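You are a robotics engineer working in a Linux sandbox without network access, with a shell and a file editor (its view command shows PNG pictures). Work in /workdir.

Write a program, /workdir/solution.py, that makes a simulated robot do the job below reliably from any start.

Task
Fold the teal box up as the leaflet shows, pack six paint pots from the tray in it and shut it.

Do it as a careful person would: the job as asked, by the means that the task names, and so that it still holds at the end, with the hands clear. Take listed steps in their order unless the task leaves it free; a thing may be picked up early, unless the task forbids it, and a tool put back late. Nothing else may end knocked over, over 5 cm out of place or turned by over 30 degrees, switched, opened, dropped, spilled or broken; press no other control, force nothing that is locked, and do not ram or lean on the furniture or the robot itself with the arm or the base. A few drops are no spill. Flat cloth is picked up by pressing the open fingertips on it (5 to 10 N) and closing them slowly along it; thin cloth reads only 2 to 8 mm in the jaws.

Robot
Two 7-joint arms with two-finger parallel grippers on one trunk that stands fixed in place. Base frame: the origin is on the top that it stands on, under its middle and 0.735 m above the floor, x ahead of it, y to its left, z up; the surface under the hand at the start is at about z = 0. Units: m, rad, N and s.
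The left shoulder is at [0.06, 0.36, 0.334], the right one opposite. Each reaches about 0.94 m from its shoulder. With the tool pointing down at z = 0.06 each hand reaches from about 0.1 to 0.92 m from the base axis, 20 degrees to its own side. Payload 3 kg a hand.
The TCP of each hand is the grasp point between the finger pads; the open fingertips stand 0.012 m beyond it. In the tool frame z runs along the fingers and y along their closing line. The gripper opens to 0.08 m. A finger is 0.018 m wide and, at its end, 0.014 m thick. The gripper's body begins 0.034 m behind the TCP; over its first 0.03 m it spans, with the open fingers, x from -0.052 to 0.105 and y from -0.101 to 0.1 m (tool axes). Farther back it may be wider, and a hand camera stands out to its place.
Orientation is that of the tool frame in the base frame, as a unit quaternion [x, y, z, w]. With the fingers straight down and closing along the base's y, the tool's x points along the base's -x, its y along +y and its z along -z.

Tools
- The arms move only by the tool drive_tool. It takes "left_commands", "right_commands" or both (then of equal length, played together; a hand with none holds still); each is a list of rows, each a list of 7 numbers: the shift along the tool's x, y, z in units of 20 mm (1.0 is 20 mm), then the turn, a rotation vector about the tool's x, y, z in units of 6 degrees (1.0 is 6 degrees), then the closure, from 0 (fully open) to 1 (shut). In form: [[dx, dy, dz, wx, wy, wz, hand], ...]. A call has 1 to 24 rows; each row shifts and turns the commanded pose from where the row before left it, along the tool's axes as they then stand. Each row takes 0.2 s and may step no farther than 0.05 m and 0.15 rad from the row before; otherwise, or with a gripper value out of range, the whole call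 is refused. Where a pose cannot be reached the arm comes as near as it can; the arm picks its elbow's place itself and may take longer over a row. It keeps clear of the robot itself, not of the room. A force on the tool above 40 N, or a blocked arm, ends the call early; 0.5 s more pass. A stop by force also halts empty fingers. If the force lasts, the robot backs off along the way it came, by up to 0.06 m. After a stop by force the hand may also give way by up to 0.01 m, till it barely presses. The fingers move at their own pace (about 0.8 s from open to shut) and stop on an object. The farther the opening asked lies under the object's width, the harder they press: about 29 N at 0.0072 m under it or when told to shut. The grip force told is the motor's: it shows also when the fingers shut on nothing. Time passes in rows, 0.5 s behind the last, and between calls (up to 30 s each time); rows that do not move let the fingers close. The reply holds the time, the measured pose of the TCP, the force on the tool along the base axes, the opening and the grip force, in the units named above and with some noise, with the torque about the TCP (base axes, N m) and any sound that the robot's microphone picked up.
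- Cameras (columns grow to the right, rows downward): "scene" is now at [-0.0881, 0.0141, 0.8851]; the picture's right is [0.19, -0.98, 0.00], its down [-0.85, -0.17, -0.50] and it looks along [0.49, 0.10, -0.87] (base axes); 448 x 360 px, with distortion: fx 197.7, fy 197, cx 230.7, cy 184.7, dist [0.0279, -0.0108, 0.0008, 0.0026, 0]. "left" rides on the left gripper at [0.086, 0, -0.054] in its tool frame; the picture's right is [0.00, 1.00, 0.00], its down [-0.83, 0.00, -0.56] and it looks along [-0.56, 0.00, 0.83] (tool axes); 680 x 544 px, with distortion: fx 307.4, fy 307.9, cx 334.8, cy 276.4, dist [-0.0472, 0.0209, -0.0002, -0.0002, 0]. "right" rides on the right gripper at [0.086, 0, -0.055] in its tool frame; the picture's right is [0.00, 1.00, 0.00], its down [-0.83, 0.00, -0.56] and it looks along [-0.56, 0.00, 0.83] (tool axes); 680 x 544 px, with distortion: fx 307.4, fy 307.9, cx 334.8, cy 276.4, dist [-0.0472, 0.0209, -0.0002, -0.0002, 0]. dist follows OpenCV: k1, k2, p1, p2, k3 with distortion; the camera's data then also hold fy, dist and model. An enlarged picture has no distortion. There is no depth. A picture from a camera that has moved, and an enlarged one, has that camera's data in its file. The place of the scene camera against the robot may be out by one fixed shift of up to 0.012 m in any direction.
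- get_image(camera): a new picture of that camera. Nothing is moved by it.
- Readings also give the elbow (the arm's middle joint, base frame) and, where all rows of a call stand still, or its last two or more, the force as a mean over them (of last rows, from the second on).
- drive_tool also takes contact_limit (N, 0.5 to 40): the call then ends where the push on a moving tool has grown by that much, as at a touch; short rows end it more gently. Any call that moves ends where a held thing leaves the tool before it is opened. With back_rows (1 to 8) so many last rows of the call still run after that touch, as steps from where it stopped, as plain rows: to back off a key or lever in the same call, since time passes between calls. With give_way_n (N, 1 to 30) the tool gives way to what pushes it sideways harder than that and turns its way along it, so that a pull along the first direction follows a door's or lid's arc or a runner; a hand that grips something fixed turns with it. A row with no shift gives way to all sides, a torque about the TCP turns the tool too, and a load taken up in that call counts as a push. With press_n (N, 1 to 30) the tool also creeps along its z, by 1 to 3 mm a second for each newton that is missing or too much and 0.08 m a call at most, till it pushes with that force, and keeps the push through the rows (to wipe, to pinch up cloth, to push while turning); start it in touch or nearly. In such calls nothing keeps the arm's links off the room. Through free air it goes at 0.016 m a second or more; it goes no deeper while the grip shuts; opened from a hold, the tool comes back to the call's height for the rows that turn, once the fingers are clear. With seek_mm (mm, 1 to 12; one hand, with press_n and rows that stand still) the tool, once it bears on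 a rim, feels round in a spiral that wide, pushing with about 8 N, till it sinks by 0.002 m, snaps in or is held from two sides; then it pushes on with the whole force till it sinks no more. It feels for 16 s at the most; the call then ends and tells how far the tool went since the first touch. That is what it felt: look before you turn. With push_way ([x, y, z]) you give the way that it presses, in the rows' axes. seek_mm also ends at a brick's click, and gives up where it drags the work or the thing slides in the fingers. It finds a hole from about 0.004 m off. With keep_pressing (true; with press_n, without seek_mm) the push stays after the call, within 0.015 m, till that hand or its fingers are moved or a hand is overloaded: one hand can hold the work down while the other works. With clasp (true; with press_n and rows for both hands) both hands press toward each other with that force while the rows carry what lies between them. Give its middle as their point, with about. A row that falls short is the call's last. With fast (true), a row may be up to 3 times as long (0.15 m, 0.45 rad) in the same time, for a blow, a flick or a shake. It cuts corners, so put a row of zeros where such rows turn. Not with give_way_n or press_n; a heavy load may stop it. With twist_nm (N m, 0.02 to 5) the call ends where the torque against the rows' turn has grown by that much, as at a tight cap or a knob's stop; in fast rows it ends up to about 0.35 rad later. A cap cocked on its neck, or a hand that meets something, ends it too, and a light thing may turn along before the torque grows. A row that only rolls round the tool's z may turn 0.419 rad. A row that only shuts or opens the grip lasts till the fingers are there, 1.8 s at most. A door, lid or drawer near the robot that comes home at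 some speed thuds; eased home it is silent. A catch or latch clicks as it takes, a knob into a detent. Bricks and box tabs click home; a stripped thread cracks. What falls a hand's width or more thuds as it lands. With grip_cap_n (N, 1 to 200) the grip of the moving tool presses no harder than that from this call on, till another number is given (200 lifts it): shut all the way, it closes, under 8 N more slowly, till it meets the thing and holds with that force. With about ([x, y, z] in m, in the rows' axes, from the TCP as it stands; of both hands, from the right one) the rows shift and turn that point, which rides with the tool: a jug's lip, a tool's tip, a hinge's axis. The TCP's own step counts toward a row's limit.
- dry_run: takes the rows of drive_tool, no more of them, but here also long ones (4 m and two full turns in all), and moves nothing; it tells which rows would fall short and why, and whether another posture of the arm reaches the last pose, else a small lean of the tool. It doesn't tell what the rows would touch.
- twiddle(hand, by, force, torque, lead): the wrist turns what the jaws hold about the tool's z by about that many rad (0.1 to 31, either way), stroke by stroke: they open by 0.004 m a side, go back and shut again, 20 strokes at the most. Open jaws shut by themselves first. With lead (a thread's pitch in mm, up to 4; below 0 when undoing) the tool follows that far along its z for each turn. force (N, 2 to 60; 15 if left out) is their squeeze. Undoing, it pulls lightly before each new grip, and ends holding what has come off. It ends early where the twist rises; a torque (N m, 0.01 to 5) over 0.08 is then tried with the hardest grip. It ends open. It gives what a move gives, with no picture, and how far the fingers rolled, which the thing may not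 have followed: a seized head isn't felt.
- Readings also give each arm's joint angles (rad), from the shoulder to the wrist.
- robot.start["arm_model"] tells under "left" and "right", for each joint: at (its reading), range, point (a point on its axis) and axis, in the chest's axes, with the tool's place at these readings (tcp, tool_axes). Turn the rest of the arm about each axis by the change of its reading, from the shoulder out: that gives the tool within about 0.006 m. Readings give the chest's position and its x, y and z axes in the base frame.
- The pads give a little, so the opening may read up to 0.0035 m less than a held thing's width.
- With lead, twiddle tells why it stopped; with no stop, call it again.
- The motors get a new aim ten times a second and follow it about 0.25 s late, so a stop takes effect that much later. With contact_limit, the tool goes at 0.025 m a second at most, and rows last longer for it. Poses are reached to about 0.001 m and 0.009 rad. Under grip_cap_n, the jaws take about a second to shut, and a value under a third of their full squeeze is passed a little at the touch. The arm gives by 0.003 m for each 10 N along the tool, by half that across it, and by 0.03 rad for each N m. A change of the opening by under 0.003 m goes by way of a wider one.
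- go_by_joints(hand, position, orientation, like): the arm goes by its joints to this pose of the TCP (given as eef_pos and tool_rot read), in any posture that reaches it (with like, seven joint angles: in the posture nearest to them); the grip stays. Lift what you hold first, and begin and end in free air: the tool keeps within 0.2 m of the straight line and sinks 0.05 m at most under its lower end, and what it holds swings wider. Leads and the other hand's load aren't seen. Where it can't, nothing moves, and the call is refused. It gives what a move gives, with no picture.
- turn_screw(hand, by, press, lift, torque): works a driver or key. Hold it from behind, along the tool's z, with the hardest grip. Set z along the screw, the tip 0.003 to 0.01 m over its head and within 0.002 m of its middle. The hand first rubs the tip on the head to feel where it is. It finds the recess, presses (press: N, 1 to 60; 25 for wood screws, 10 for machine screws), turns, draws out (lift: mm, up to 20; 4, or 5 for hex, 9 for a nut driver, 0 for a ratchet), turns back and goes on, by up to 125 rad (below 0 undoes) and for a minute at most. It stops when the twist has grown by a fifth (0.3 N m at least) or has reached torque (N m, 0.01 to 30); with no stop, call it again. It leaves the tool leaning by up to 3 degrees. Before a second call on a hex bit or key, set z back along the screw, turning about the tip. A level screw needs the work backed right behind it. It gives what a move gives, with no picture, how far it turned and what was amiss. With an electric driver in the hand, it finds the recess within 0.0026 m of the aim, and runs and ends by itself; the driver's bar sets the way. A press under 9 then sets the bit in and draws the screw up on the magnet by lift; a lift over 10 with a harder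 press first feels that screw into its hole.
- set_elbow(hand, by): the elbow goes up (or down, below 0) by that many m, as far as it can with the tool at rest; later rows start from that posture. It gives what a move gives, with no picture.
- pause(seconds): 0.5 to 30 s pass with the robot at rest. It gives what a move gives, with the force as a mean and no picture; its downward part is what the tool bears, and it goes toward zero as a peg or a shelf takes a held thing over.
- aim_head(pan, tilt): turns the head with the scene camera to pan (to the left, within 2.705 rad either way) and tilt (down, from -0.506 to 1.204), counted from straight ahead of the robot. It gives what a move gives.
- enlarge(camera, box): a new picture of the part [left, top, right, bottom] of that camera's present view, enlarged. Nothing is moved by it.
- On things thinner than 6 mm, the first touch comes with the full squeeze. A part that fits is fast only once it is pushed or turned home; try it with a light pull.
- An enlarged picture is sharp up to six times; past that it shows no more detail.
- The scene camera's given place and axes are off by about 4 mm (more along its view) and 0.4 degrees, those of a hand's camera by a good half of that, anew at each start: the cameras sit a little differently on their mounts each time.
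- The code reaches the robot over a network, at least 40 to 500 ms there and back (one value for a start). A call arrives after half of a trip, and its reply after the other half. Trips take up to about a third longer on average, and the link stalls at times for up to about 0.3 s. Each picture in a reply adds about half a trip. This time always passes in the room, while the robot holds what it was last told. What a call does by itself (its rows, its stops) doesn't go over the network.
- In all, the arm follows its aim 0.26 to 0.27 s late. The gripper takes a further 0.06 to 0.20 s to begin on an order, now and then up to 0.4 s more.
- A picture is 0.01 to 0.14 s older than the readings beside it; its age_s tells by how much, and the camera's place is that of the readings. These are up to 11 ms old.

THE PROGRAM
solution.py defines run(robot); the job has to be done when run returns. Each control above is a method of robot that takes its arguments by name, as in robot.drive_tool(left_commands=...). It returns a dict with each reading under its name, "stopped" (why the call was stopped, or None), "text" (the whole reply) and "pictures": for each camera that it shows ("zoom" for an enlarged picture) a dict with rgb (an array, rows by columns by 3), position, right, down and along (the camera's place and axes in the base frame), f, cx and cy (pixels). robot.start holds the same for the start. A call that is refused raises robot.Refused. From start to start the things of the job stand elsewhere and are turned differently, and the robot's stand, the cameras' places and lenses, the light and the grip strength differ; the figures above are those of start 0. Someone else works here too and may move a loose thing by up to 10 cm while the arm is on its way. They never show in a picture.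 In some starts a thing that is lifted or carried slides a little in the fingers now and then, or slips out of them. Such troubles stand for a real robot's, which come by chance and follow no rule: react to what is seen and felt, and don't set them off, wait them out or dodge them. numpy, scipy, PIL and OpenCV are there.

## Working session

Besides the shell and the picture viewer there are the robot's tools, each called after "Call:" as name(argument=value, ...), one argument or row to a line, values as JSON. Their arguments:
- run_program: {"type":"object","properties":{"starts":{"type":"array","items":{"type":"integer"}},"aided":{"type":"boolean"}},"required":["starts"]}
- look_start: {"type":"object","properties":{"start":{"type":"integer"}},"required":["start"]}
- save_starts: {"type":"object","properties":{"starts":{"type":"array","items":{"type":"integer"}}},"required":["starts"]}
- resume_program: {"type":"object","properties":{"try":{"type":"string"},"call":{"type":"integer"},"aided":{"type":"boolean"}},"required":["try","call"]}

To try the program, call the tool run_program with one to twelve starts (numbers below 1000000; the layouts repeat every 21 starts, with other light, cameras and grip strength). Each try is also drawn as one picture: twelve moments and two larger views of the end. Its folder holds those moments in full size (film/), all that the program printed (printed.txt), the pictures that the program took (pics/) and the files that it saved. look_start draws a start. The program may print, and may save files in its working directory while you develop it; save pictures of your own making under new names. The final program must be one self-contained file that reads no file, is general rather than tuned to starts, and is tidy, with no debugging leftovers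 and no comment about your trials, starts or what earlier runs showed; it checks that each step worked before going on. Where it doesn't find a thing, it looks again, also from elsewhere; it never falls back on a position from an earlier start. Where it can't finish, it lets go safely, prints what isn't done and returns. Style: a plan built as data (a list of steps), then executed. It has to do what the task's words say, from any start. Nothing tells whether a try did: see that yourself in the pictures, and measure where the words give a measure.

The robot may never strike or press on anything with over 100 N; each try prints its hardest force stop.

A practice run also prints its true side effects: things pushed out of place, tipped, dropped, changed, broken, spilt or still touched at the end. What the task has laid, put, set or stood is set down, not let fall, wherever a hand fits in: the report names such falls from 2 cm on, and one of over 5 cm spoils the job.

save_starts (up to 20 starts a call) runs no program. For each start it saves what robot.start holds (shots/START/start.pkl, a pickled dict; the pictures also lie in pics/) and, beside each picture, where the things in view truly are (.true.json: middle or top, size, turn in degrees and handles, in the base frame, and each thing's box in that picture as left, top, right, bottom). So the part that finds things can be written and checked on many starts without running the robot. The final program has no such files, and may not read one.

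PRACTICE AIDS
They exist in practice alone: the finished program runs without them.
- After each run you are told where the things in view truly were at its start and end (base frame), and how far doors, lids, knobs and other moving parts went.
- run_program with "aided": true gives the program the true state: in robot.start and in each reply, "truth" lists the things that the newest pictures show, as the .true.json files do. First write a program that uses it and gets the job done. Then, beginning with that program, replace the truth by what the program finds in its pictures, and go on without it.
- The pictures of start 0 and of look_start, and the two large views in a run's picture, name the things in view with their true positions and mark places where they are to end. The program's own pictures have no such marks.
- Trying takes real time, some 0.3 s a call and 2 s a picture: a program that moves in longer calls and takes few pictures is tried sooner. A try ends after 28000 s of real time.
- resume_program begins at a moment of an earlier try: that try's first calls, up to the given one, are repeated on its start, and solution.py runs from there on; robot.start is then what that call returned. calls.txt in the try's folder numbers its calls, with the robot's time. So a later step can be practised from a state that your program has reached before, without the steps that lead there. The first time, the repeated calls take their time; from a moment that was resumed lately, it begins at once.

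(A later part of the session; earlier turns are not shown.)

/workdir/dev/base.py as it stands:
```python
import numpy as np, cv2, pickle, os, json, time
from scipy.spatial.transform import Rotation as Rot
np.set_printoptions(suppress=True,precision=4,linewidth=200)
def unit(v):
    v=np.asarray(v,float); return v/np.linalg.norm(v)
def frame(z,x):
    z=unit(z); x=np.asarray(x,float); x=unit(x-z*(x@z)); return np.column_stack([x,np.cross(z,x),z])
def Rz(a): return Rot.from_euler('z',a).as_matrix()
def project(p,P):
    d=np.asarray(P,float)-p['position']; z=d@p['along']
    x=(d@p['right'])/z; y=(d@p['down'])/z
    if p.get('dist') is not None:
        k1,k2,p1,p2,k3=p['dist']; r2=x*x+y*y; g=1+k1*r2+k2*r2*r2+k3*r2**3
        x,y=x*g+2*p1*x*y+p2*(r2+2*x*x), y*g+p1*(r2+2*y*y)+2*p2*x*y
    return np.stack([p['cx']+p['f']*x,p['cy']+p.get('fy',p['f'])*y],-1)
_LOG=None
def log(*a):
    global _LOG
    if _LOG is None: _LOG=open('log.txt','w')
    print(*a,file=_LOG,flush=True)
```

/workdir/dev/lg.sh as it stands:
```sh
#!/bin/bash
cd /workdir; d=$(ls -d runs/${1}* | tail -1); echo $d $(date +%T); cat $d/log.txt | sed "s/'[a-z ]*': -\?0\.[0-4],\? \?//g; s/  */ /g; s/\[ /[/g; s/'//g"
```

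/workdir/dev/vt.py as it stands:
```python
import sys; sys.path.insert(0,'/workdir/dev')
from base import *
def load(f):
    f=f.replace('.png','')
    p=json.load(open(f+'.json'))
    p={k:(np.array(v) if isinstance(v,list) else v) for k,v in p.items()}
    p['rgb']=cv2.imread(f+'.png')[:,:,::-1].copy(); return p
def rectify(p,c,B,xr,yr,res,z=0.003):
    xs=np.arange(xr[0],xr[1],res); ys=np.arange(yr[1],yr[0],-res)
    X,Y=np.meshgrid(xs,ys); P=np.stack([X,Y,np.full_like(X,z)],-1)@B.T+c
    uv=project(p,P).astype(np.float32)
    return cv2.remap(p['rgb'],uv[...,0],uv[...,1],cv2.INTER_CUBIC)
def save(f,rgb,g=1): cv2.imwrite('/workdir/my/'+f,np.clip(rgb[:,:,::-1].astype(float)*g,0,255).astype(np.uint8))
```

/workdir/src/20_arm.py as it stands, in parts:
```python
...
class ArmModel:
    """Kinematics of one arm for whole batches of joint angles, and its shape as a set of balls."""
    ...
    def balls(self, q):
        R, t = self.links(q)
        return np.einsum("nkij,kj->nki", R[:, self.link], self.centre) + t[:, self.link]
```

Call:
run_program(
  starts=[15],
  aided=true,
)

```text
start 15: the program ran to its end; ended at 41 s after 28 calls; force stops 0; side effects: none; picture: runs/016_start15/film.png
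truly, at the start (base frame, m): teal box middle [0.185, 0.111, 0.002], turned -89.0 degrees; paint pot middle [0.141, -0.125, 0.018], turned 67.0 degrees; teal box inside top [0.186, 0.111, 0.003], turned -89.0 degrees; paint pot middle [0.071, -0.119, 0.018], turned 95.0 degrees; paint pot middle [0.204, -0.199, 0.018], turned 65.0 degrees; paint pot middle [0.211, -0.132, 0.018], turned 79.0 degrees; paint pot middle [0.065, -0.187, 0.018], turned 81.0 degrees; paint pot middle [0.135, -0.193, 0.018], turned 93.0 degrees; box leaflet middle [0.64, 0.09, 0.133], turned -87.0 degrees; folded blue t-shirt middle [0.326, -0.517, 0.031], turned -89.0 degrees; teal box right lid wing middle [0.388, 0.015, 0.002], turned to 0.0 degrees (shut 90.0, open 0.0); folded green t-shirt middle [0.329, -0.513, 0.01], turned -91.0 degrees; teal box lid flap middle [0.476, 0.115, 0.002], turned to 0.0 degrees (shut 90.0, open 0.0); teal box lid middle [0.384, 0.113, 0.002], turned to 0.0 degrees (shut 90.0, open 0.0); teal box right back ear middle [0.288, 0.003, 0.002], turned to 0.0 degrees (shut 90.0, open 0.0); teal box back wall middle [0.287, 0.112, 0.002], turned to -0.0 degrees (shut 90.0, open 0.0)
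truly, at the end (base frame, m): teal box middle [0.185, 0.111, 0.002], turned -89.0 degrees; paint pot middle [0.141, -0.125, 0.018], turned 67.0 degrees; paint pot middle [0.204, -0.199, 0.018], turned 65.0 degrees; paint pot middle [0.211, -0.132, 0.018], turned 79.0 degrees; paint pot middle [0.135, -0.193, 0.018], turned 93.0 degrees; teal box right lid wing middle [0.388, 0.015, 0.002], turned to 0.0 degrees (shut 90.0, open 0.0); teal box right back ear middle [0.288, 0.003, 0.002], turned to 0.0 degrees (shut 90.0, open 0.0); teal box lid middle [0.384, 0.113, 0.002], turned to 0.0 degrees (shut 90.0, open 0.0); teal box lid flap middle [0.476, 0.115, 0.002], turned to 0.0 degrees (shut 90.0, open 0.0); teal box right side middle [0.186, 0.001, 0.002], turned to -0.0 degrees (shut 90.0, open 0.0); teal box left lid wing middle [0.386, 0.212, 0.002], turned to 0.0 degrees (shut 90.0, open 0.0); box leaflet middle [0.64, 0.09, 0.133], turned -87.0 degrees; folded blue t-shirt middle [0.326, -0.517, 0.031], turned -89.0 degrees; tray middle [0.138, -0.159, 0.005], turned 85.0 degrees; teal box right front ear middle [0.084, 0.0, 0.002], turned to -0.0 degrees (shut 90.0, open 0.0); folded green t-shirt middle [0.329, -0.513, 0.01], turned -91.0 degrees
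truly, parts that move: teal box right lid wing turns from 90 (shut) to 0 (open) degrees: 0 at the start, 0 to 0 on the way, 0 at the end; teal box lid flap turns from 90 (shut) to 0 (open) degrees: 0 at the start, 0 to 0 on the way, 0 at the end; teal box lid turns from 90 (shut) to 0 (open) degrees: 0 at the start, 0 to 0 on the way, 0 at the end; teal box right back ear turns from 90 (shut) to 0 (open) degrees: 0 at the start, 0 to 0 on the way, 0 at the end; teal box back wall turns from 90 (shut) to 0 (open) degrees: -0 at the start, -0 to -0 on the way, -0 at the end; teal box left lid wing turns from 90 (shut) to 0 (open) degrees: 0 at the start, 0 to 0 on the way, 0 at the end; teal box left back ear turns from 90 (shut) to 0 (open) degrees: 0 at the start, 0 to 0 on the way, 0 at the end; teal box right side turns from 90 (shut) to 0 (open) degrees: -0 at the start, -0 to -0 on the way, -0 at the end
```

```bash
cd /workdir; dev/lg.sh; cat > dev/t3.py <<'EOF'
import sys,glob; sys.path.insert(0,'dev')
from vt import *
MM=0.001; UP=np.array([0,0,1.])
exec(open('src/20_arm.py').read())
ims=[]
Q,M=pickle.load(open(glob.glob('runs/016*/q.pkl')[0],'rb'))
for p,ql,qr in Q.values():
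    k=680/p['rgb'].shape[1]
    im=cv2.resize(p['rgb'],(680,544),interpolation=cv2.INTER_CUBIC); im=(255*(im/255.)**0.7).astype(np.uint8)
    m=np.zeros(im.shape[:2],np.uint8)
    for h,q in (('left',ql),('right',qr)):
        A=ArmModel(M[h],np.array([0,0,0.334]))
        X=A.balls(np.array([q]))[0]
        for x,r in zip(X,A.radius):
            v=unit(x-p['position']); a=unit(np.cross(v,UP)); b=np.cross(v,a)
            if v@p['along']<0.55 or np.linalg.norm(x-p['position'])<0.2: continue
            pts=[x+r*(a*np.cos(t)+b*np.sin(t)) for t in np.linspace(0,6.28,20)]
            cv2.fillPoly(m,[(project(p,pts)*k).astype(np.int32)],255)
    cv2.drawContours(im,cv2.findContours(m,cv2.RETR_LIST,1)[0],-1,(255,255,0))
    if p['down'][2]>0: im=im[::-1,::-1]
    ims.append(im)
while len(ims)<6: ims.append(ims[0]*0)
save('a.jpg',np.vstack([np.hstack(ims[:3]),np.hstack(ims[3:])]))
EOF
python3 dev/t3.py
```

```text
runs/016_start15 16:08:14
jump right [-0.129, 0.506, 0.192, 2.208, 1.009, 1.983, 0.426] 
jump right [0.127, 0.37, 0.119, 2.602, 1.117, 1.709, 0.176] 
jump right [-0.377, 0.346, 0.105, 2.559, 1.611, 2.077, 0.276] 
jump left [0.115, 0.476, -0.049, 2.281, 0.878, 2.161, 0.29] 
jump left [-0.19, 0.009, -0.037, 2.763, 1.639, 2.094, 0.424] 
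jump left [0.028, -0.545, 0.536, 2.627, 0.312, 1.018, -1.244] 
jump right [-0.127, -0.599, 0.677, 2.618, 0.421, 1.052, -1.328] 
right hand would fall short: row 1 (row 1: the arm would meet the other arm; short by 0.069 m and 0.0 rad; no clear posture reaches the last pose from here)
jump left [-0.49, -0.855, 0.977, 2.583, 0.723, 1.232, -0.003] 
jump right [-0.489, -0.853, 0.976, 2.581, 0.721, 1.232, -0.003] 
right hand would fall short: row 1 (row 1: the arm would meet the other arm; short by 0.136 m and 0.0 rad; no clear posture reaches the last pose from here)
left hand would fall short: row 1 (row 1: the arm would meet the robots body; short by 0.102 m and 0.0 rad; no clear posture reaches the last pose from here)
left hand would fall short: row 1 (row 1: joint 4 at its end (1 is at the shoulder); short by 0.26 m and 0.0 rad; no clear posture reaches the last pose from here)
```

View /workdir/my/a.jpg

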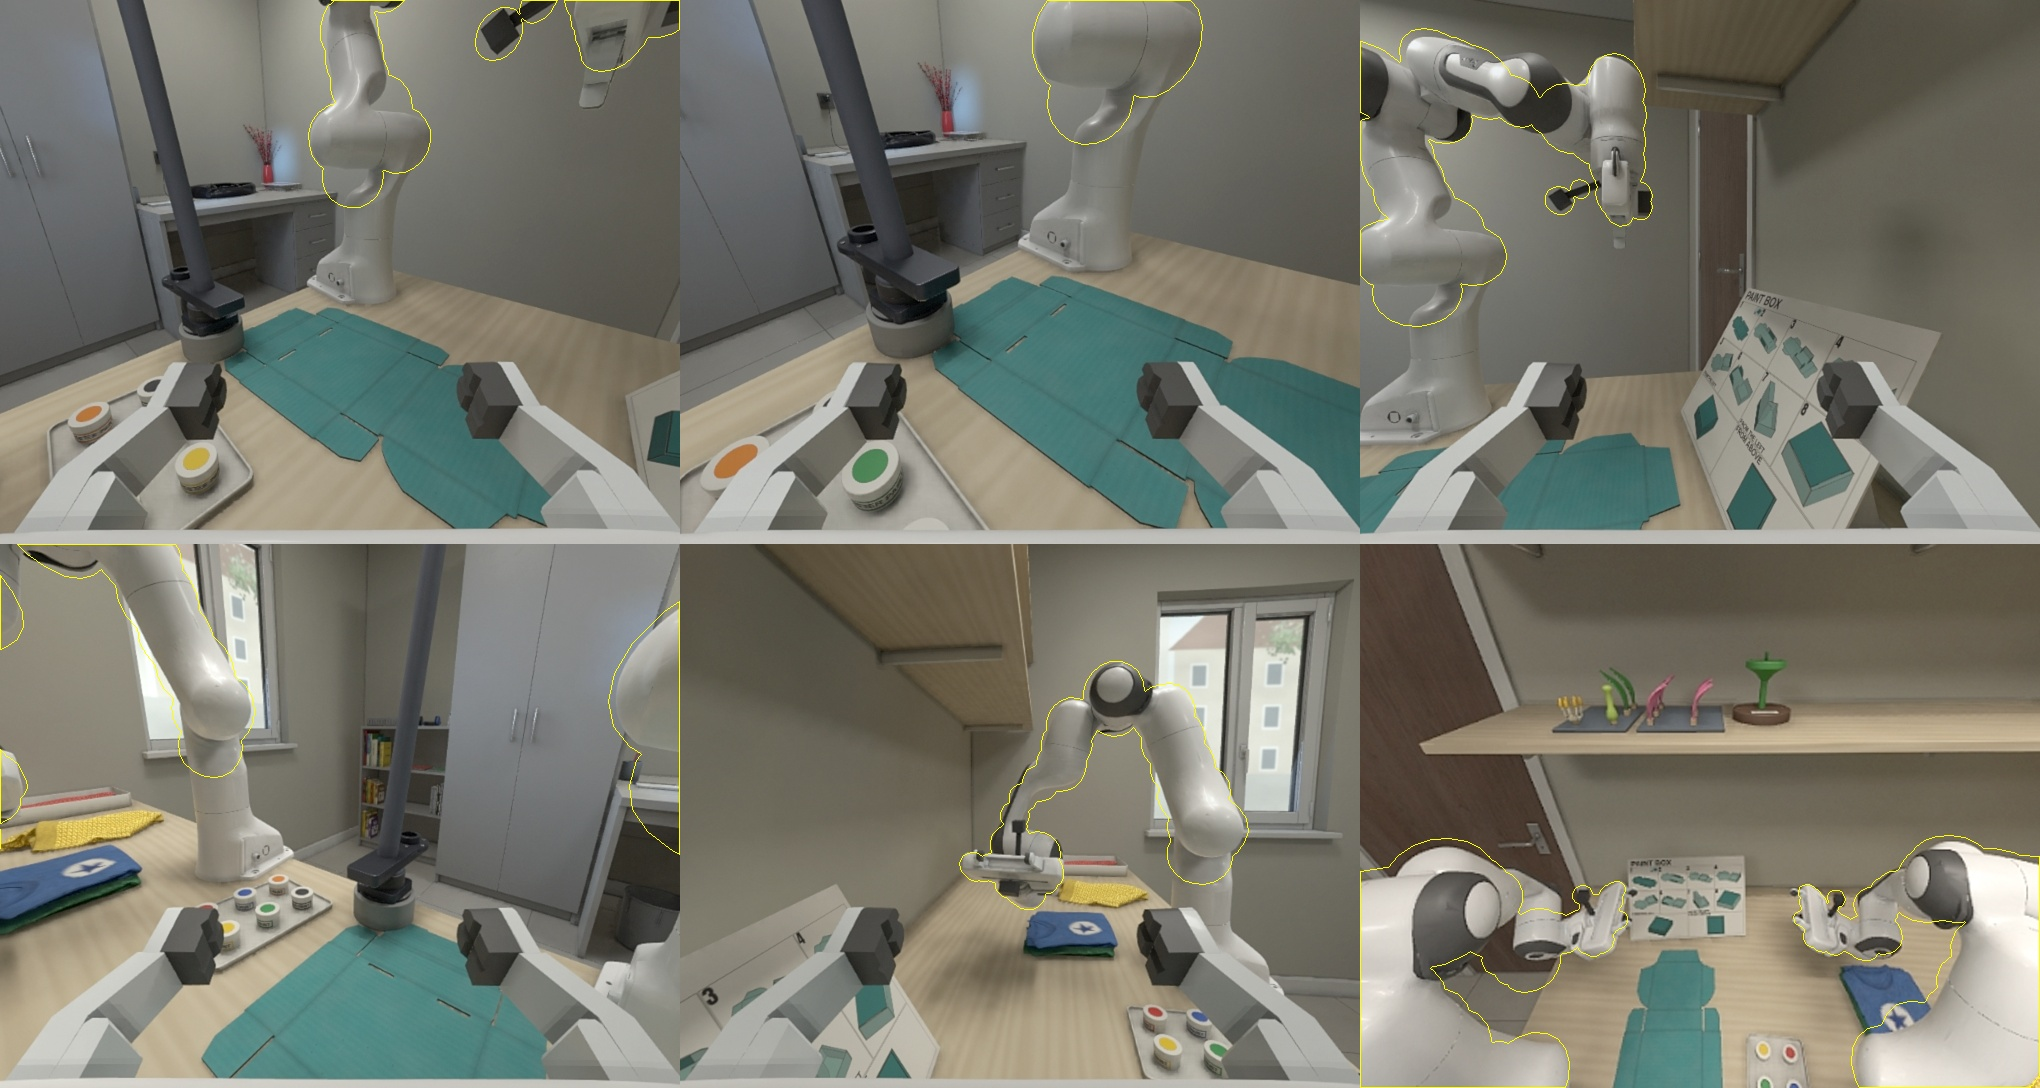

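```bash
cd /workdir && ls -la . dev src runs && cat dev/base.py dev/lib1.py
```

```text
.:
total 48
drwxr-xr-x  9 agent agent 4096 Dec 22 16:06 .
drwxr-xr-x 22 root  root  4096 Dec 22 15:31 ..
drwxr-xr-x  2 agent agent 4096 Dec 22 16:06 dev
drwxr-xr-x  2 agent agent 4096 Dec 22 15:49 my
drwxr-xr-x  2 agent agent 4096 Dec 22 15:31 pics
drwxr-xr-x 17 agent agent 4096 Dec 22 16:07 runs
drwxr-xr-x 22 agent agent 4096 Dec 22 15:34 shots
-rw-r--r--  1 agent agent 7424 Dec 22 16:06 solution.py
drwxr-xr-x  2 agent agent 4096 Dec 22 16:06 src
drwxr-xr-x  3 agent agent 4096 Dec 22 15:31 start0

dev:
total 76
drwxr-xr-x 2 agent agent 4096 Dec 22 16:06 .
drwxr-xr-x 9 agent agent 4096 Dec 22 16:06 ..
-rw-r--r-- 1 agent agent  880 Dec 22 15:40 base.py
-rw-r--r-- 1 agent agent 2427 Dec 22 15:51 e1.py
-rw-r--r-- 1 agent agent 1345 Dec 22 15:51 e2.py
-rw-r--r-- 1 agent agent  582 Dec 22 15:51 e3.py
-rw-r--r-- 1 agent agent 1782 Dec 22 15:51 e4.py
-rw-r--r-- 1 agent agent 1095 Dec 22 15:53 e5.py
-rw-r--r-- 1 agent agent 1002 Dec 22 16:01 e6.py
-rw-r--r-- 1 agent agent 1574 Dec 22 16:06 e7.py
-rw-r--r-- 1 agent agent 1211 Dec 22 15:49 kin.py
-rwxr-xr-x 1 agent agent  166 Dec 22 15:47 lg.sh
-rw-r--r-- 1 agent agent 4970 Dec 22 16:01 lib1.py
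-rw-r--r-- 1 agent agent  692 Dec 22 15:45 mont.py
-rw-r--r-- 1 agent agent  678 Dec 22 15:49 t1.py
-rw-r--r-- 1 agent agent  894 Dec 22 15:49 t2.py
-rw-r--r-- 1 agent agent 1109 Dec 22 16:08 t3.py
-rw-r--r-- 1 agent agent  669 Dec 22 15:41 vt.py

runs:
total 68
drwxr-xr-x 17 agent agent 4096 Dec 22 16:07 .
drwxr-xr-x  9 agent agent 4096 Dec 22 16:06 ..
drwxr-xr-x  3 agent agent 4096 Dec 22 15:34 002_start1
drwxr-xr-x  4 agent agent 4096 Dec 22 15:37 003_start0
drwxr-xr-x  4 agent agent 4096 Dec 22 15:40 004_start2
drwxr-xr-x  4 agent agent 4096 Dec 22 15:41 005_start2
drwxr-xr-x  4 agent agent 4096 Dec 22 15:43 006_start2
drwxr-xr-x  4 agent agent 4096 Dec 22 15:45 007_start2
drwxr-xr-x  4 agent agent 4096 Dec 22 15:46 008_start2
drwxr-xr-x  4 agent agent 4096 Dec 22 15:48 009_start14
drwxr-xr-x  4 agent agent 4096 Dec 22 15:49 010_start14
drwxr-xr-x  4 agent agent 4096 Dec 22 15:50 011_start14
drwxr-xr-x  4 agent agent 4096 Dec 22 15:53 012_start14
drwxr-xr-x  4 agent agent 4096 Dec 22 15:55 013_start14
drwxr-xr-x  4 agent agent 4096 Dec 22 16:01 014_start14
drwxr-xr-x  4 agent agent 4096 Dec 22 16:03 015_start14
drwxr-xr-x  4 agent agent 4096 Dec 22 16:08 016_start15

src:
total 12
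drwxr-xr-x 2 agent agent 4096 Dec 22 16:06 .
drwxr-xr-x 9 agent agent 4096 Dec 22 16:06 ..
-rw-r--r-- 1 agent agent 2981 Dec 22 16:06 20_arm.py
import numpy as np, cv2, pickle, os, json, time
from scipy.spatial.transform import Rotation as Rot
np.set_printoptions(suppress=True,precision=4,linewidth=200)
def unit(v):
    v=np.asarray(v,float); return v/np.linalg.norm(v)
def frame(z,x):
    z=unit(z); x=np.asarray(x,float); x=unit(x-z*(x@z)); return np.column_stack([x,np.cross(z,x),z])
def Rz(a): return Rot.from_euler('z',a).as_matrix()
def project(p,P):
    d=np.asarray(P,float)-p['position']; z=d@p['along']
    x=(d@p['right'])/z; y=(d@p['down'])/z
    if p.get('dist') is not None:
        k1,k2,p1,p2,k3=p['dist']; r2=x*x+y*y; g=1+k1*r2+k2*r2*r2+k3*r2**3
        x,y=x*g+2*p1*x*y+p2*(r2+2*x*x), y*g+p1*(r2+2*y*y)+2*p2*x*y
    return np.stack([p['cx']+p['f']*x,p['cy']+p.get('fy',p['f'])*y],-1)
_LOG=None
def log(*a):
    global _LOG
    if _LOG is None: _LOG=open('log.txt','w')
    print(*a,file=_LOG,flush=True)
from scipy.spatial.transform import Slerp
MM=0.001
def rot(axis,deg): return Rot.from_rotvec(unit(axis)*np.radians(deg)).as_matrix()
class Rig:
    def __init__(s,robot):
        s.r=robot; s.now=dict(robot.start); s.cmd={}; s.grip={}
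        if 'left_eef_pos' not in s.now: s.now=robot.pause(seconds=0.5)
        for h in ('left','right'):
            s.cmd[h]=s.pose(h); s.grip[h]=float(np.clip(1-s.now[h+'_opening']/0.08,0,1))
        s.T={}; s.upd(robot.start)
    def upd(s,r):
        s.seen=[]
        for t in r.get('truth') or []:
            s.T[t['name']]=t; s.seen.append(t)
        if 'teal box' in s.T:
            t=s.T['teal box']; s.c=np.array(t['centre'],float); s.c[2]=0; s.B=Rz(np.radians(t['yaw']))
    def pose(s,h): return np.array(s.now[h+'_eef_pos']),Rot.from_quat(s.now[h+'_tool_rot']).as_matrix()
    def W(s,p): return s.c+s.B@(np.asarray(p,float)*MM)
    def L(s,p): return s.B.T@(np.asarray(p)-s.c)/MM
    def st(s,tag,hs=('left','right')):
        r=s.now
        log(tag,'t=%.1f'%r['time'],*['%s p=%s F=%s o=%.1f'%(h[0],np.round(s.L(r[h+'_eef_pos']),1),np.round(s.B.T@r.get(h+'_mean force',r[h+'_force']),1),r[h+'_opening']*1000) for h in hs],*[(k,v) for k,v in r.items() if 'sound' in k or 'short' in k or 'hear' in k])
    def jump(s,h,p,R,like=None):
        kw={} if like is None else dict(like=list(like))
        s.now=s.r.go_by_joints(hand=h,position=list(map(float,p)),orientation=list(Rot.from_matrix(R).as_quat()),**kw)
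        s.cmd[h]=(np.array(p),R) if not s.now['stopped'] else s.pose(h)
        log('jump',h,s.now[h+'_joint angles'],s.now['stopped'] or '')
        assert not s.now['stopped']
    def rise(s):
        P={h:s.cmd[h] for h in s.cmd}
        s.both(*[[(np.r_[P[h][0][:2],0.36],P[h][1],1.0),(np.r_[0.42,y,0.36],P[h][1],1.0)] for h,y in (('left',0.2),('right',-0.25))],step=0.045)
    def rows(s,h,path,step,turn):
        p0,R0=s.cmd[h]; out=[]
        for w in path:
            p1,R1=np.asarray(w[0],float),w[1]
            if len(w)>2: s.grip[h]=w[2]
            rv=Rot.from_matrix(R0.T@R1).as_rotvec()
            n=max(1,int(np.ceil(max(np.linalg.norm(p1-p0)/step,np.linalg.norm(rv)/turn)-1e-6)))
            for i in range(n):
                Ri=R0@Rot.from_rotvec(rv*i/n).as_matrix()
                out.append([*map(float,Ri.T@(p1-p0)/n/0.02),*map(float,np.degrees(rv)/n/6),s.grip[h]])
            p0,R0=p1,R1
        s.cmd[h]=(p0,R0); return out
    def move(s,h,path,step=0.03,turn=0.12,**kw):
        rows=s.rows(h,path,step,turn)
        for i in range(0,len(rows),24):
            s.now=s.r.drive_tool(**{h+'_commands':rows[i:i+24]},**kw); s.extra()
            if s.now['stopped']:
                s.cmd[h]=s.pose(h); log('STOP',s.now['stopped']); s.stops+=1; assert s.stops<5
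                for k in s.cmd: s.cmd[k]=s.pose(k)
                return False
        e=np.linalg.norm(s.pose(h)[0]-s.cmd[h][0])
        if e>0.012: s.st('SHORT %s %.3f'%(h,e)); log(s.now[h+'_joint angles']); assert 0
        return True
    stops=0
    def press(s,h,p,R,depth=0.007):
        up=np.array([0,0,1.])
        s.move(h,[(p+0.006*up,R)]); s.move(h,[(p+0.0025*up,R)],step=0.002)
        for k in range(3):
            if s.move(h,[(p+z*MM*up,R) for z in np.r_[np.arange(2 if k==0 else 0,-1.6,-0.5),np.arange(-2.5,-depth/MM,-1.5),-depth/MM]]): break
        s.st('press',[h]); assert s.now[h+'_force'][2]>8
    def extra(s):
        for l in s.now['text'].split('\n'):
            if not l.startswith(('time','left_','right_','chest','head','left joints','right joints','stopped','stops so')): log('  >>',l)
    def both(s,pl,pr,step=0.03,turn=0.12,**kw):
        a=s.rows('left',pl,step,turn); b=s.rows('right',pr,step,turn)
        n=max(len(a),len(b))
        a+=[[0]*6+[s.grip['left']]]*(n-len(a)); b+=[[0]*6+[s.grip['right']]]*(n-len(b))
        for i in range(0,n,24):
            s.now=s.r.drive_tool(left_commands=a[i:i+24],right_commands=b[i:i+24],**kw)
            if s.now['stopped']:
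                for h in s.cmd: s.cmd[h]=s.pose(h)
                return False
        return True
    def still(s,h,n=2,g=None,**kw):
        if g is not None: s.grip[h]=g
        s.now=s.r.drive_tool(**{h+'_commands':[[0]*6+[s.grip[h]]]*n},**kw)
    def look(s,tag='',cam='scene',at=(0,40,20),w=50):
        if cam=='scene':
            if not hasattr(s,'sp'): s.sp=s.r.start.get('pictures',{}).get('scene') or s.r.get_image(camera='scene')['pictures']['scene']
            u,v=project(s.sp,s.W(at)); r=s.r.enlarge(camera='scene',box=[int(u-w),int(v-w*0.8),int(u+w),int(v+w*0.8)])
        else: r=s.r.get_image(camera=cam)
        s.tr(tag,r); return r
    def tr(s,tag,r=None):
        r=r or s.now; T=r.get('truth') or []
        log('  T',tag,{t['name'][9:]:t['now'] for t in T if 'teal' in t['name'] and 'now' in t},[(t['centre'],t['yaw'],t['tilt']) for t in T if t['name']=='teal box'])
def run(robot):
    import traceback
    try: main(robot)
    except Exception: log(traceback.format_exc()[-700:])
```

```bash
cd /workdir && cat dev/e6.py src/20_arm.py dev/mont.py dev/lg.sh dev/vt.py; ls my
```

```text
def main(robot):
    g=Rig(robot); W=g.W; B=g.B
    RL=B@frame([0,0,-1],[-1,0,0]); H=np.array([0,105,0])
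    g.move('left',[(g.cmd['left'][0]+[0,0,0.01],RL),(W(H+[0,0,24]),RL)])
    g.press('left',W(H+[0,0,15.3]),RL)
    RR=B@rot([0,1,0],20)@frame([0,0,-1],[1,0,0]); Y=-45
    def tip(x,z): return (W([x,Y,z])-RR@np.array([-8,0,11])*MM,RR)
    def arc(a,r,off=1.6):
        t=np.radians(a); return tip(84+r*np.cos(t)+off*np.sin(t),1.6+r*np.sin(t)-off*np.cos(t))
    g.move('right',[tip(150,40),tip(145,8)]); g.st('low',['right'])
    g.move('right',[tip(131,8)]+[arc(a,r) for a,r in ((14,46),(20,45),(25,44),(30,43),(35,42))],step=0.004); g.st('lift',['right']); g.tr('')
    for a in (45,15,60,25,75,90,40,105,120,60,135,70):
        g.move('right',[arc((a+getattr(g,'a',35))/2,41)]+[arc(a,41)]*5,step=0.006); g.a=a; g.st('at %d'%a,['right']); g.tr('')
        
    g.move('right',[tip(170,60)]); g.look('b',at=(60,0,0),w=38)
    for i in range(1):
        g.now=robot.pause(seconds=15); g.tr('wait')
# ---------------------------------------------------------------- arm kinematics and shape

HAND_BALLS = np.array(                      # x, y, z, radius in the tool frame, mm
    [[0, y, z, 26] for y in (-78, -39, 0, 39, 78) for z in (-57, -80)]
    + [[-35, 0, -56, 22], [-35, 0, -74, 22], [92, 0, -63, 22], [60, 0, -82, 15], [0, -60, -128, 30],
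       [0, 70, -105, 20], [0, 0, -125, 46], [0, 0, -165, 47], [0, 0, -207, 48], [0, 0, -250, 46]]) * MM


class ArmModel:
    """Kinematics of one arm for whole batches of joint angles, and its shape as a set of balls."""

    def __init__(self, model, chest):
        self.at = np.array(model["at"])
        self.low, self.high = np.array(model["range"]).T
        self.points = np.array(model["point"]) + chest
        self.axes = np.array([unit(a) for a in model["axis"]])
        self.tcp = np.array(model["tcp"]) + chest
        self.tool = np.array(model["tool_axes"]).T
        self.cross = np.array([np.cross(np.eye(3), a) for a in self.axes])
        shoulder, _, upper, elbow, wrist = self.points[:5]
        up = unit(upper - shoulder)
        fore = self.axes[4] * np.sign(self.axes[4] @ (wrist - elbow))
        knuckle = self.tcp - 0.207 * self.tool[:, 2]
        balls = [(0, shoulder + s * self.axes[1], 0.066) for s in (-0.065, 0, 0.065)]
        balls += [(0, shoulder - 0.04 * self.axes[1] - 0.07 * UP, 0.064)]
        balls += [(1, shoulder + 0.04 * self.axes[1] + 0.07 * up, 0.064)]
        balls += [(2, shoulder + s * up, 0.062) for s in (0.13, 0.19, 0.25)]
        balls += [(3, elbow + s * self.axes[3], 0.062) for s in (-0.055, 0, 0.055)]
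        balls += [(4, wrist - s * fore, 0.06) for s in (0.32, 0.27, 0.22)]
        balls += [(4, wrist - s * fore + o * self.axes[5], r) for s, o, r in
                  ((0.17, 0.04, 0.045), (0.125, 0.075, 0.035), (0.075, 0.085, 0.037), (0, 0.075, 0.055), (0, 0, 0.055))]
        balls += [(5, (wrist + knuckle) / 2, 0.05)]
        balls += [(6, self.tcp + self.tool @ b[:3], b[3]) for b in HAND_BALLS]
        self.link, self.centre, self.radius = (np.array(column) for column in zip(*balls))

    def links(self, q):
        """Rotation and shift of each link against the reference posture."""
        R, t = np.broadcast_to(np.eye(3), (len(q), 3, 3)), np.zeros((len(q), 3))
        turns, shifts = [], []
        for i, (K, point) in enumerate(zip(self.cross, self.points)):
            angle = (q[:, i] - self.at[i])[:, None, None]
            fixed = R @ point + t
            R = R @ (np.eye(3) + np.sin(angle) * K + (1 - np.cos(angle)) * (K @ K))
            t = fixed - R @ point
            turns.append(R)
            shifts.append(t)
        return np.stack(turns, 1), np.stack(shifts, 1)

    def tool_pose(self, q):
        R, t = self.links(q)
        return R[:, 6] @ self.tcp + t[:, 6], R[:, 6] @ self.tool

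    def balls(self, q):
        R, t = self.links(q)
        return np.einsum("nkij,kj->nki", R[:, self.link], self.centre) + t[:, self.link]
import sys,glob,cv2,numpy as np,os
# usage: mont.py run cols scale pattern...
run=sorted(glob.glob('/workdir/runs/'+sys.argv[1]+'*'))[-1]; cols=int(sys.argv[2]); w=int(sys.argv[3])
fs=[f for p in sys.argv[4:] for f in sorted(glob.glob(run+'/'+p))]
ims=[]
for f in fs:
    im=cv2.imread(f); im=cv2.resize(im,(w,int(w*0.8)),interpolation=cv2.INTER_AREA if im.shape[1]>w else cv2.INTER_CUBIC)
    im=(255*(im/255.)**0.7).astype(np.uint8)
    cv2.putText(im,os.path.basename(f)[:-4],(3,14),0,0.45,(0,255,255),1); ims.append(im)
while len(ims)%cols: ims.append(ims[0]*0)
cv2.imwrite('/workdir/my/m.jpg',np.vstack([np.hstack(ims[i:i+cols]) for i in range(0,len(ims),cols)]),[1,88]); print(len(fs))
#!/bin/bash
cd /workdir; d=$(ls -d runs/${1}* | tail -1); echo $d $(date +%T); cat $d/log.txt | sed "s/'[a-z ]*': -\?0\.[0-4],\? \?//g; s/  */ /g; s/\[ /[/g; s/'//g"
import sys; sys.path.insert(0,'/workdir/dev')
from base import *
def load(f):
    f=f.replace('.png','')
    p=json.load(open(f+'.json'))
    p={k:(np.array(v) if isinstance(v,list) else v) for k,v in p.items()}
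    p['rgb']=cv2.imread(f+'.png')[:,:,::-1].copy(); return p
def rectify(p,c,B,xr,yr,res,z=0.003):
    xs=np.arange(xr[0],xr[1],res); ys=np.arange(yr[1],yr[0],-res)
    X,Y=np.meshgrid(xs,ys); P=np.stack([X,Y,np.full_like(X,z)],-1)@B.T+c
    uv=project(p,P).astype(np.float32)
    return cv2.remap(p['rgb'],uv[...,0],uv[...,1],cv2.INTER_CUBIC)
def save(f,rgb,g=1): cv2.imwrite('/workdir/my/'+f,np.clip(rgb[:,:,::-1].astype(float)*g,0,255).astype(np.uint8))
a.jpg
a.png
b.png
m.jpg
sceneA.png
sceneB.png
```

View /workdir/start0/pics/000_scene.png

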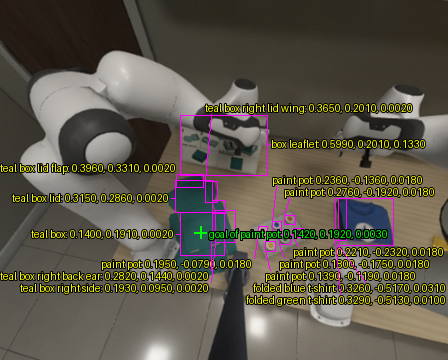

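```bash
cd /workdir && cat dev/t2.py; ls runs/003_start0 runs/003_start0/pics runs/004_start2/pics; cat shots/0/pics/*scene*.true.json | head -c 3500
```

```text
import sys; sys.path.insert(0,'dev')
from vt import *
ims=[]
for i in range(20):
    p=load(f'shots/{i}/pics/000_scene')
    B=Rz(-np.pi/2); res=0.003
    im=rectify(p,np.zeros(3),B,(-0.62,0.43),(-0.15,0.75),res,0.0).copy()
    im=(255*(im/255.)**0.7).astype(np.uint8)
    px=lambda P:(int((-P[1]+0.62)/res),int((0.75-P[0])/res))
    for t in json.load(open(f'shots/{i}/pics/000_scene.true.json'))['things']:
        if t['name']=='box leaflet':
            R=Rz(np.radians(t['yaw'])); cv2.polylines(im,[np.array([px(t['centre']+R@[a*0.21,b*0.0965,0]) for a,b in((1,1),(1,-1),(-1,-1),(-1,1))])],True,(255,0,0))
    for x in np.arange(0,0.7,0.1):
        for y in np.arange(-0.4,0.61,0.1): cv2.circle(im,px([x,y]),2 if abs(y)<1e-6 else 1,(255,255,0),-1)
    cv2.putText(im,str(i),(5,20),0,0.7,(255,255,0),2); ims.append(im)
save('a.jpg',np.vstack([np.hstack(ims[r*5:r*5+5]) for r in range(4)]))
runs/003_start0:
calls.txt
film
film.png
pics
printed.txt
solution.py

runs/003_start0/pics:
000_left.json
000_left.png
000_right.json
000_right.png
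000_scene.json
000_scene.png
003_scene.json
003_scene.png
004_zoom.json
004_zoom.png
005_zoom.json
005_zoom.png
006_zoom.json
006_zoom.png
007_zoom.json
007_zoom.png
008_zoom.json
008_zoom.png
010_scene.json
010_scene.png
011_zoom.json
011_zoom.png
013_left.json
013_left.png

runs/004_start2/pics:
000_left.json
000_left.png
000_right.json
000_right.png
000_scene.json
000_scene.png
003_left.json
003_left.png
006_left.json
006_left.png
008_left.json
008_left.png
014_left.json
014_left.png
{"time_s": 0.0, "things": [{"name": "teal box", "centre": [0.14, 0.191, 0.002], "size": [0.168, 0.153, 0.003], "yaw": -61.0, "tilt": 0, "foot_top_z": [0.0, 0.003], "box": [180, 212, 224, 255]}, {"name": "paint pot", "centre": [0.276, -0.192, 0.018], "size": [0.038, 0.038, 0.027], "yaw": -148.0, "tilt": 0, "foot_top_z": [0.004, 0.031], "box": [284, 215, 295, 224]}, {"name": "teal box inside", "top": [0.142, 0.192, 0.003], "size": [0.141, 0.116], "yaw": -61.0}, {"name": "paint pot", "centre": [0.221, -0.232, 0.018], "size": [0.038, 0.038, 0.027], "yaw": -134.0, "tilt": 0, "foot_top_z": [0.004, 0.031], "box": [293, 228, 303, 237]}, {"name": "paint pot", "centre": [0.18, -0.175, 0.018], "size": [0.038, 0.038, 0.027], "yaw": -162.0, "tilt": 0, "foot_top_z": [0.004, 0.031], "box": [279, 234, 290, 244]}, {"name": "paint pot", "centre": [0.195, -0.079, 0.018], "size": [0.038, 0.038, 0.027], "yaw": -164.0, "tilt": 0, "foot_top_z": [0.004, 0.031], "box": [258, 226, 267, 236]}, {"name": "paint pot", "centre": [0.139, -0.119, 0.018], "size": [0.038, 0.038, 0.027], "yaw": -150.0, "tilt": 0, "foot_top_z": [0.004, 0.031], "box": [265, 241, 275, 251]}, {"name": "paint pot", "centre": [0.236, -0.136, 0.018], "size": [0.038, 0.038, 0.027], "yaw": -136.0, "tilt": 0, "foot_top_z": [0.004, 0.031], "box": [272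, 221, 281, 231]}, {"name": "box leaflet", "centre": [0.599, 0.201, 0.133], "size": [0.42, 0.193, 0.265], "yaw": -91.0, "tilt": 0, "foot_top_z": [0.0, 0.265], "box": [180, 115, 267, 175]}, {"name": "teal box right lid wing", "centre": [0.365, 0.201, 0.002], "handles": [[0.383, 0.193, 0.002]], "moves": "turns", "axis": [-0.88, -0.48, 0.0], "pivot": [0.353, 0.217, 0.002], "now": 0.0, "shut_open": [90.0, 0.0], "box": [205, 181, 217, 202]}, {"name": "teal box right back ear", "centre": [0.282, 0.144, 0.002], "handles": [[0.299, 0.158, 0.002]], "moves": "turns", "axis": [0.48, -0.88, 0.0], "pivot": [0.258, 0.129, 0.002], "now": 0.0, "shut_open": [90.0, 0.0], "box": [212, 200, 225, 213]}, {"name": "folded blue t-shirt", "centre": [0.326, -0.517, 0.031], "size": [0.215, 0.244, 0.021], "yaw": -89.0, "tilt": 0, "foot_top_z": [0.019, 0.043], "box": [338, 198, 393, 245]}, {"name": "folded green t-shirt", "centre": [0.329, -0.513, 0.01], "size": [0.215, 0.244, 0.021], "yaw": -91.0, "tilt": 0, "foot_top_z": [-0.002, 0.022], "box": [335, 198, 346, 240]}, {"name": "teal box lid", "centre": [0.315, 0.286, 0.002], "moves": "turns", "axis": [0.48, -0.88, 0.0], "pivot": [0.252, 0.252, 0.002], "now": 0.0, "shut_open": [90.0, 0.0], "box": [175, 180, 212, 212]}, {"name": "teal box lid flap", "centre": [0.396, 0.331, 0.002], "handles": [[0.408, 0.338, 0.002]], "moves": "turns", "axis": [0.48, -0.88, 0.0], "pivot": [0.378, 0.321, 0.002], "now": 0.0, "shut_open": [90.0, 0.0], "box": [176, 174, 203, 187]}, {"name": "teal box right side", "centre": [0.193, 0.095, 0.002], "moves": "turns", "axis": [-0.88, -0.48, 0.0], "pivot": [0.181, 0.117, 0.002], "now": -0.0, "shut_open": [90.0, 0.0], "box": [215, 210, 235, 242]}]}
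```

```bash
cd /workdir && python3 dev/mont.py 003 3 520 'pics/00[4-8]_zoom.png' 'pics/011_zoom.png'; python3 dev/t2.py
```

```text
6
```

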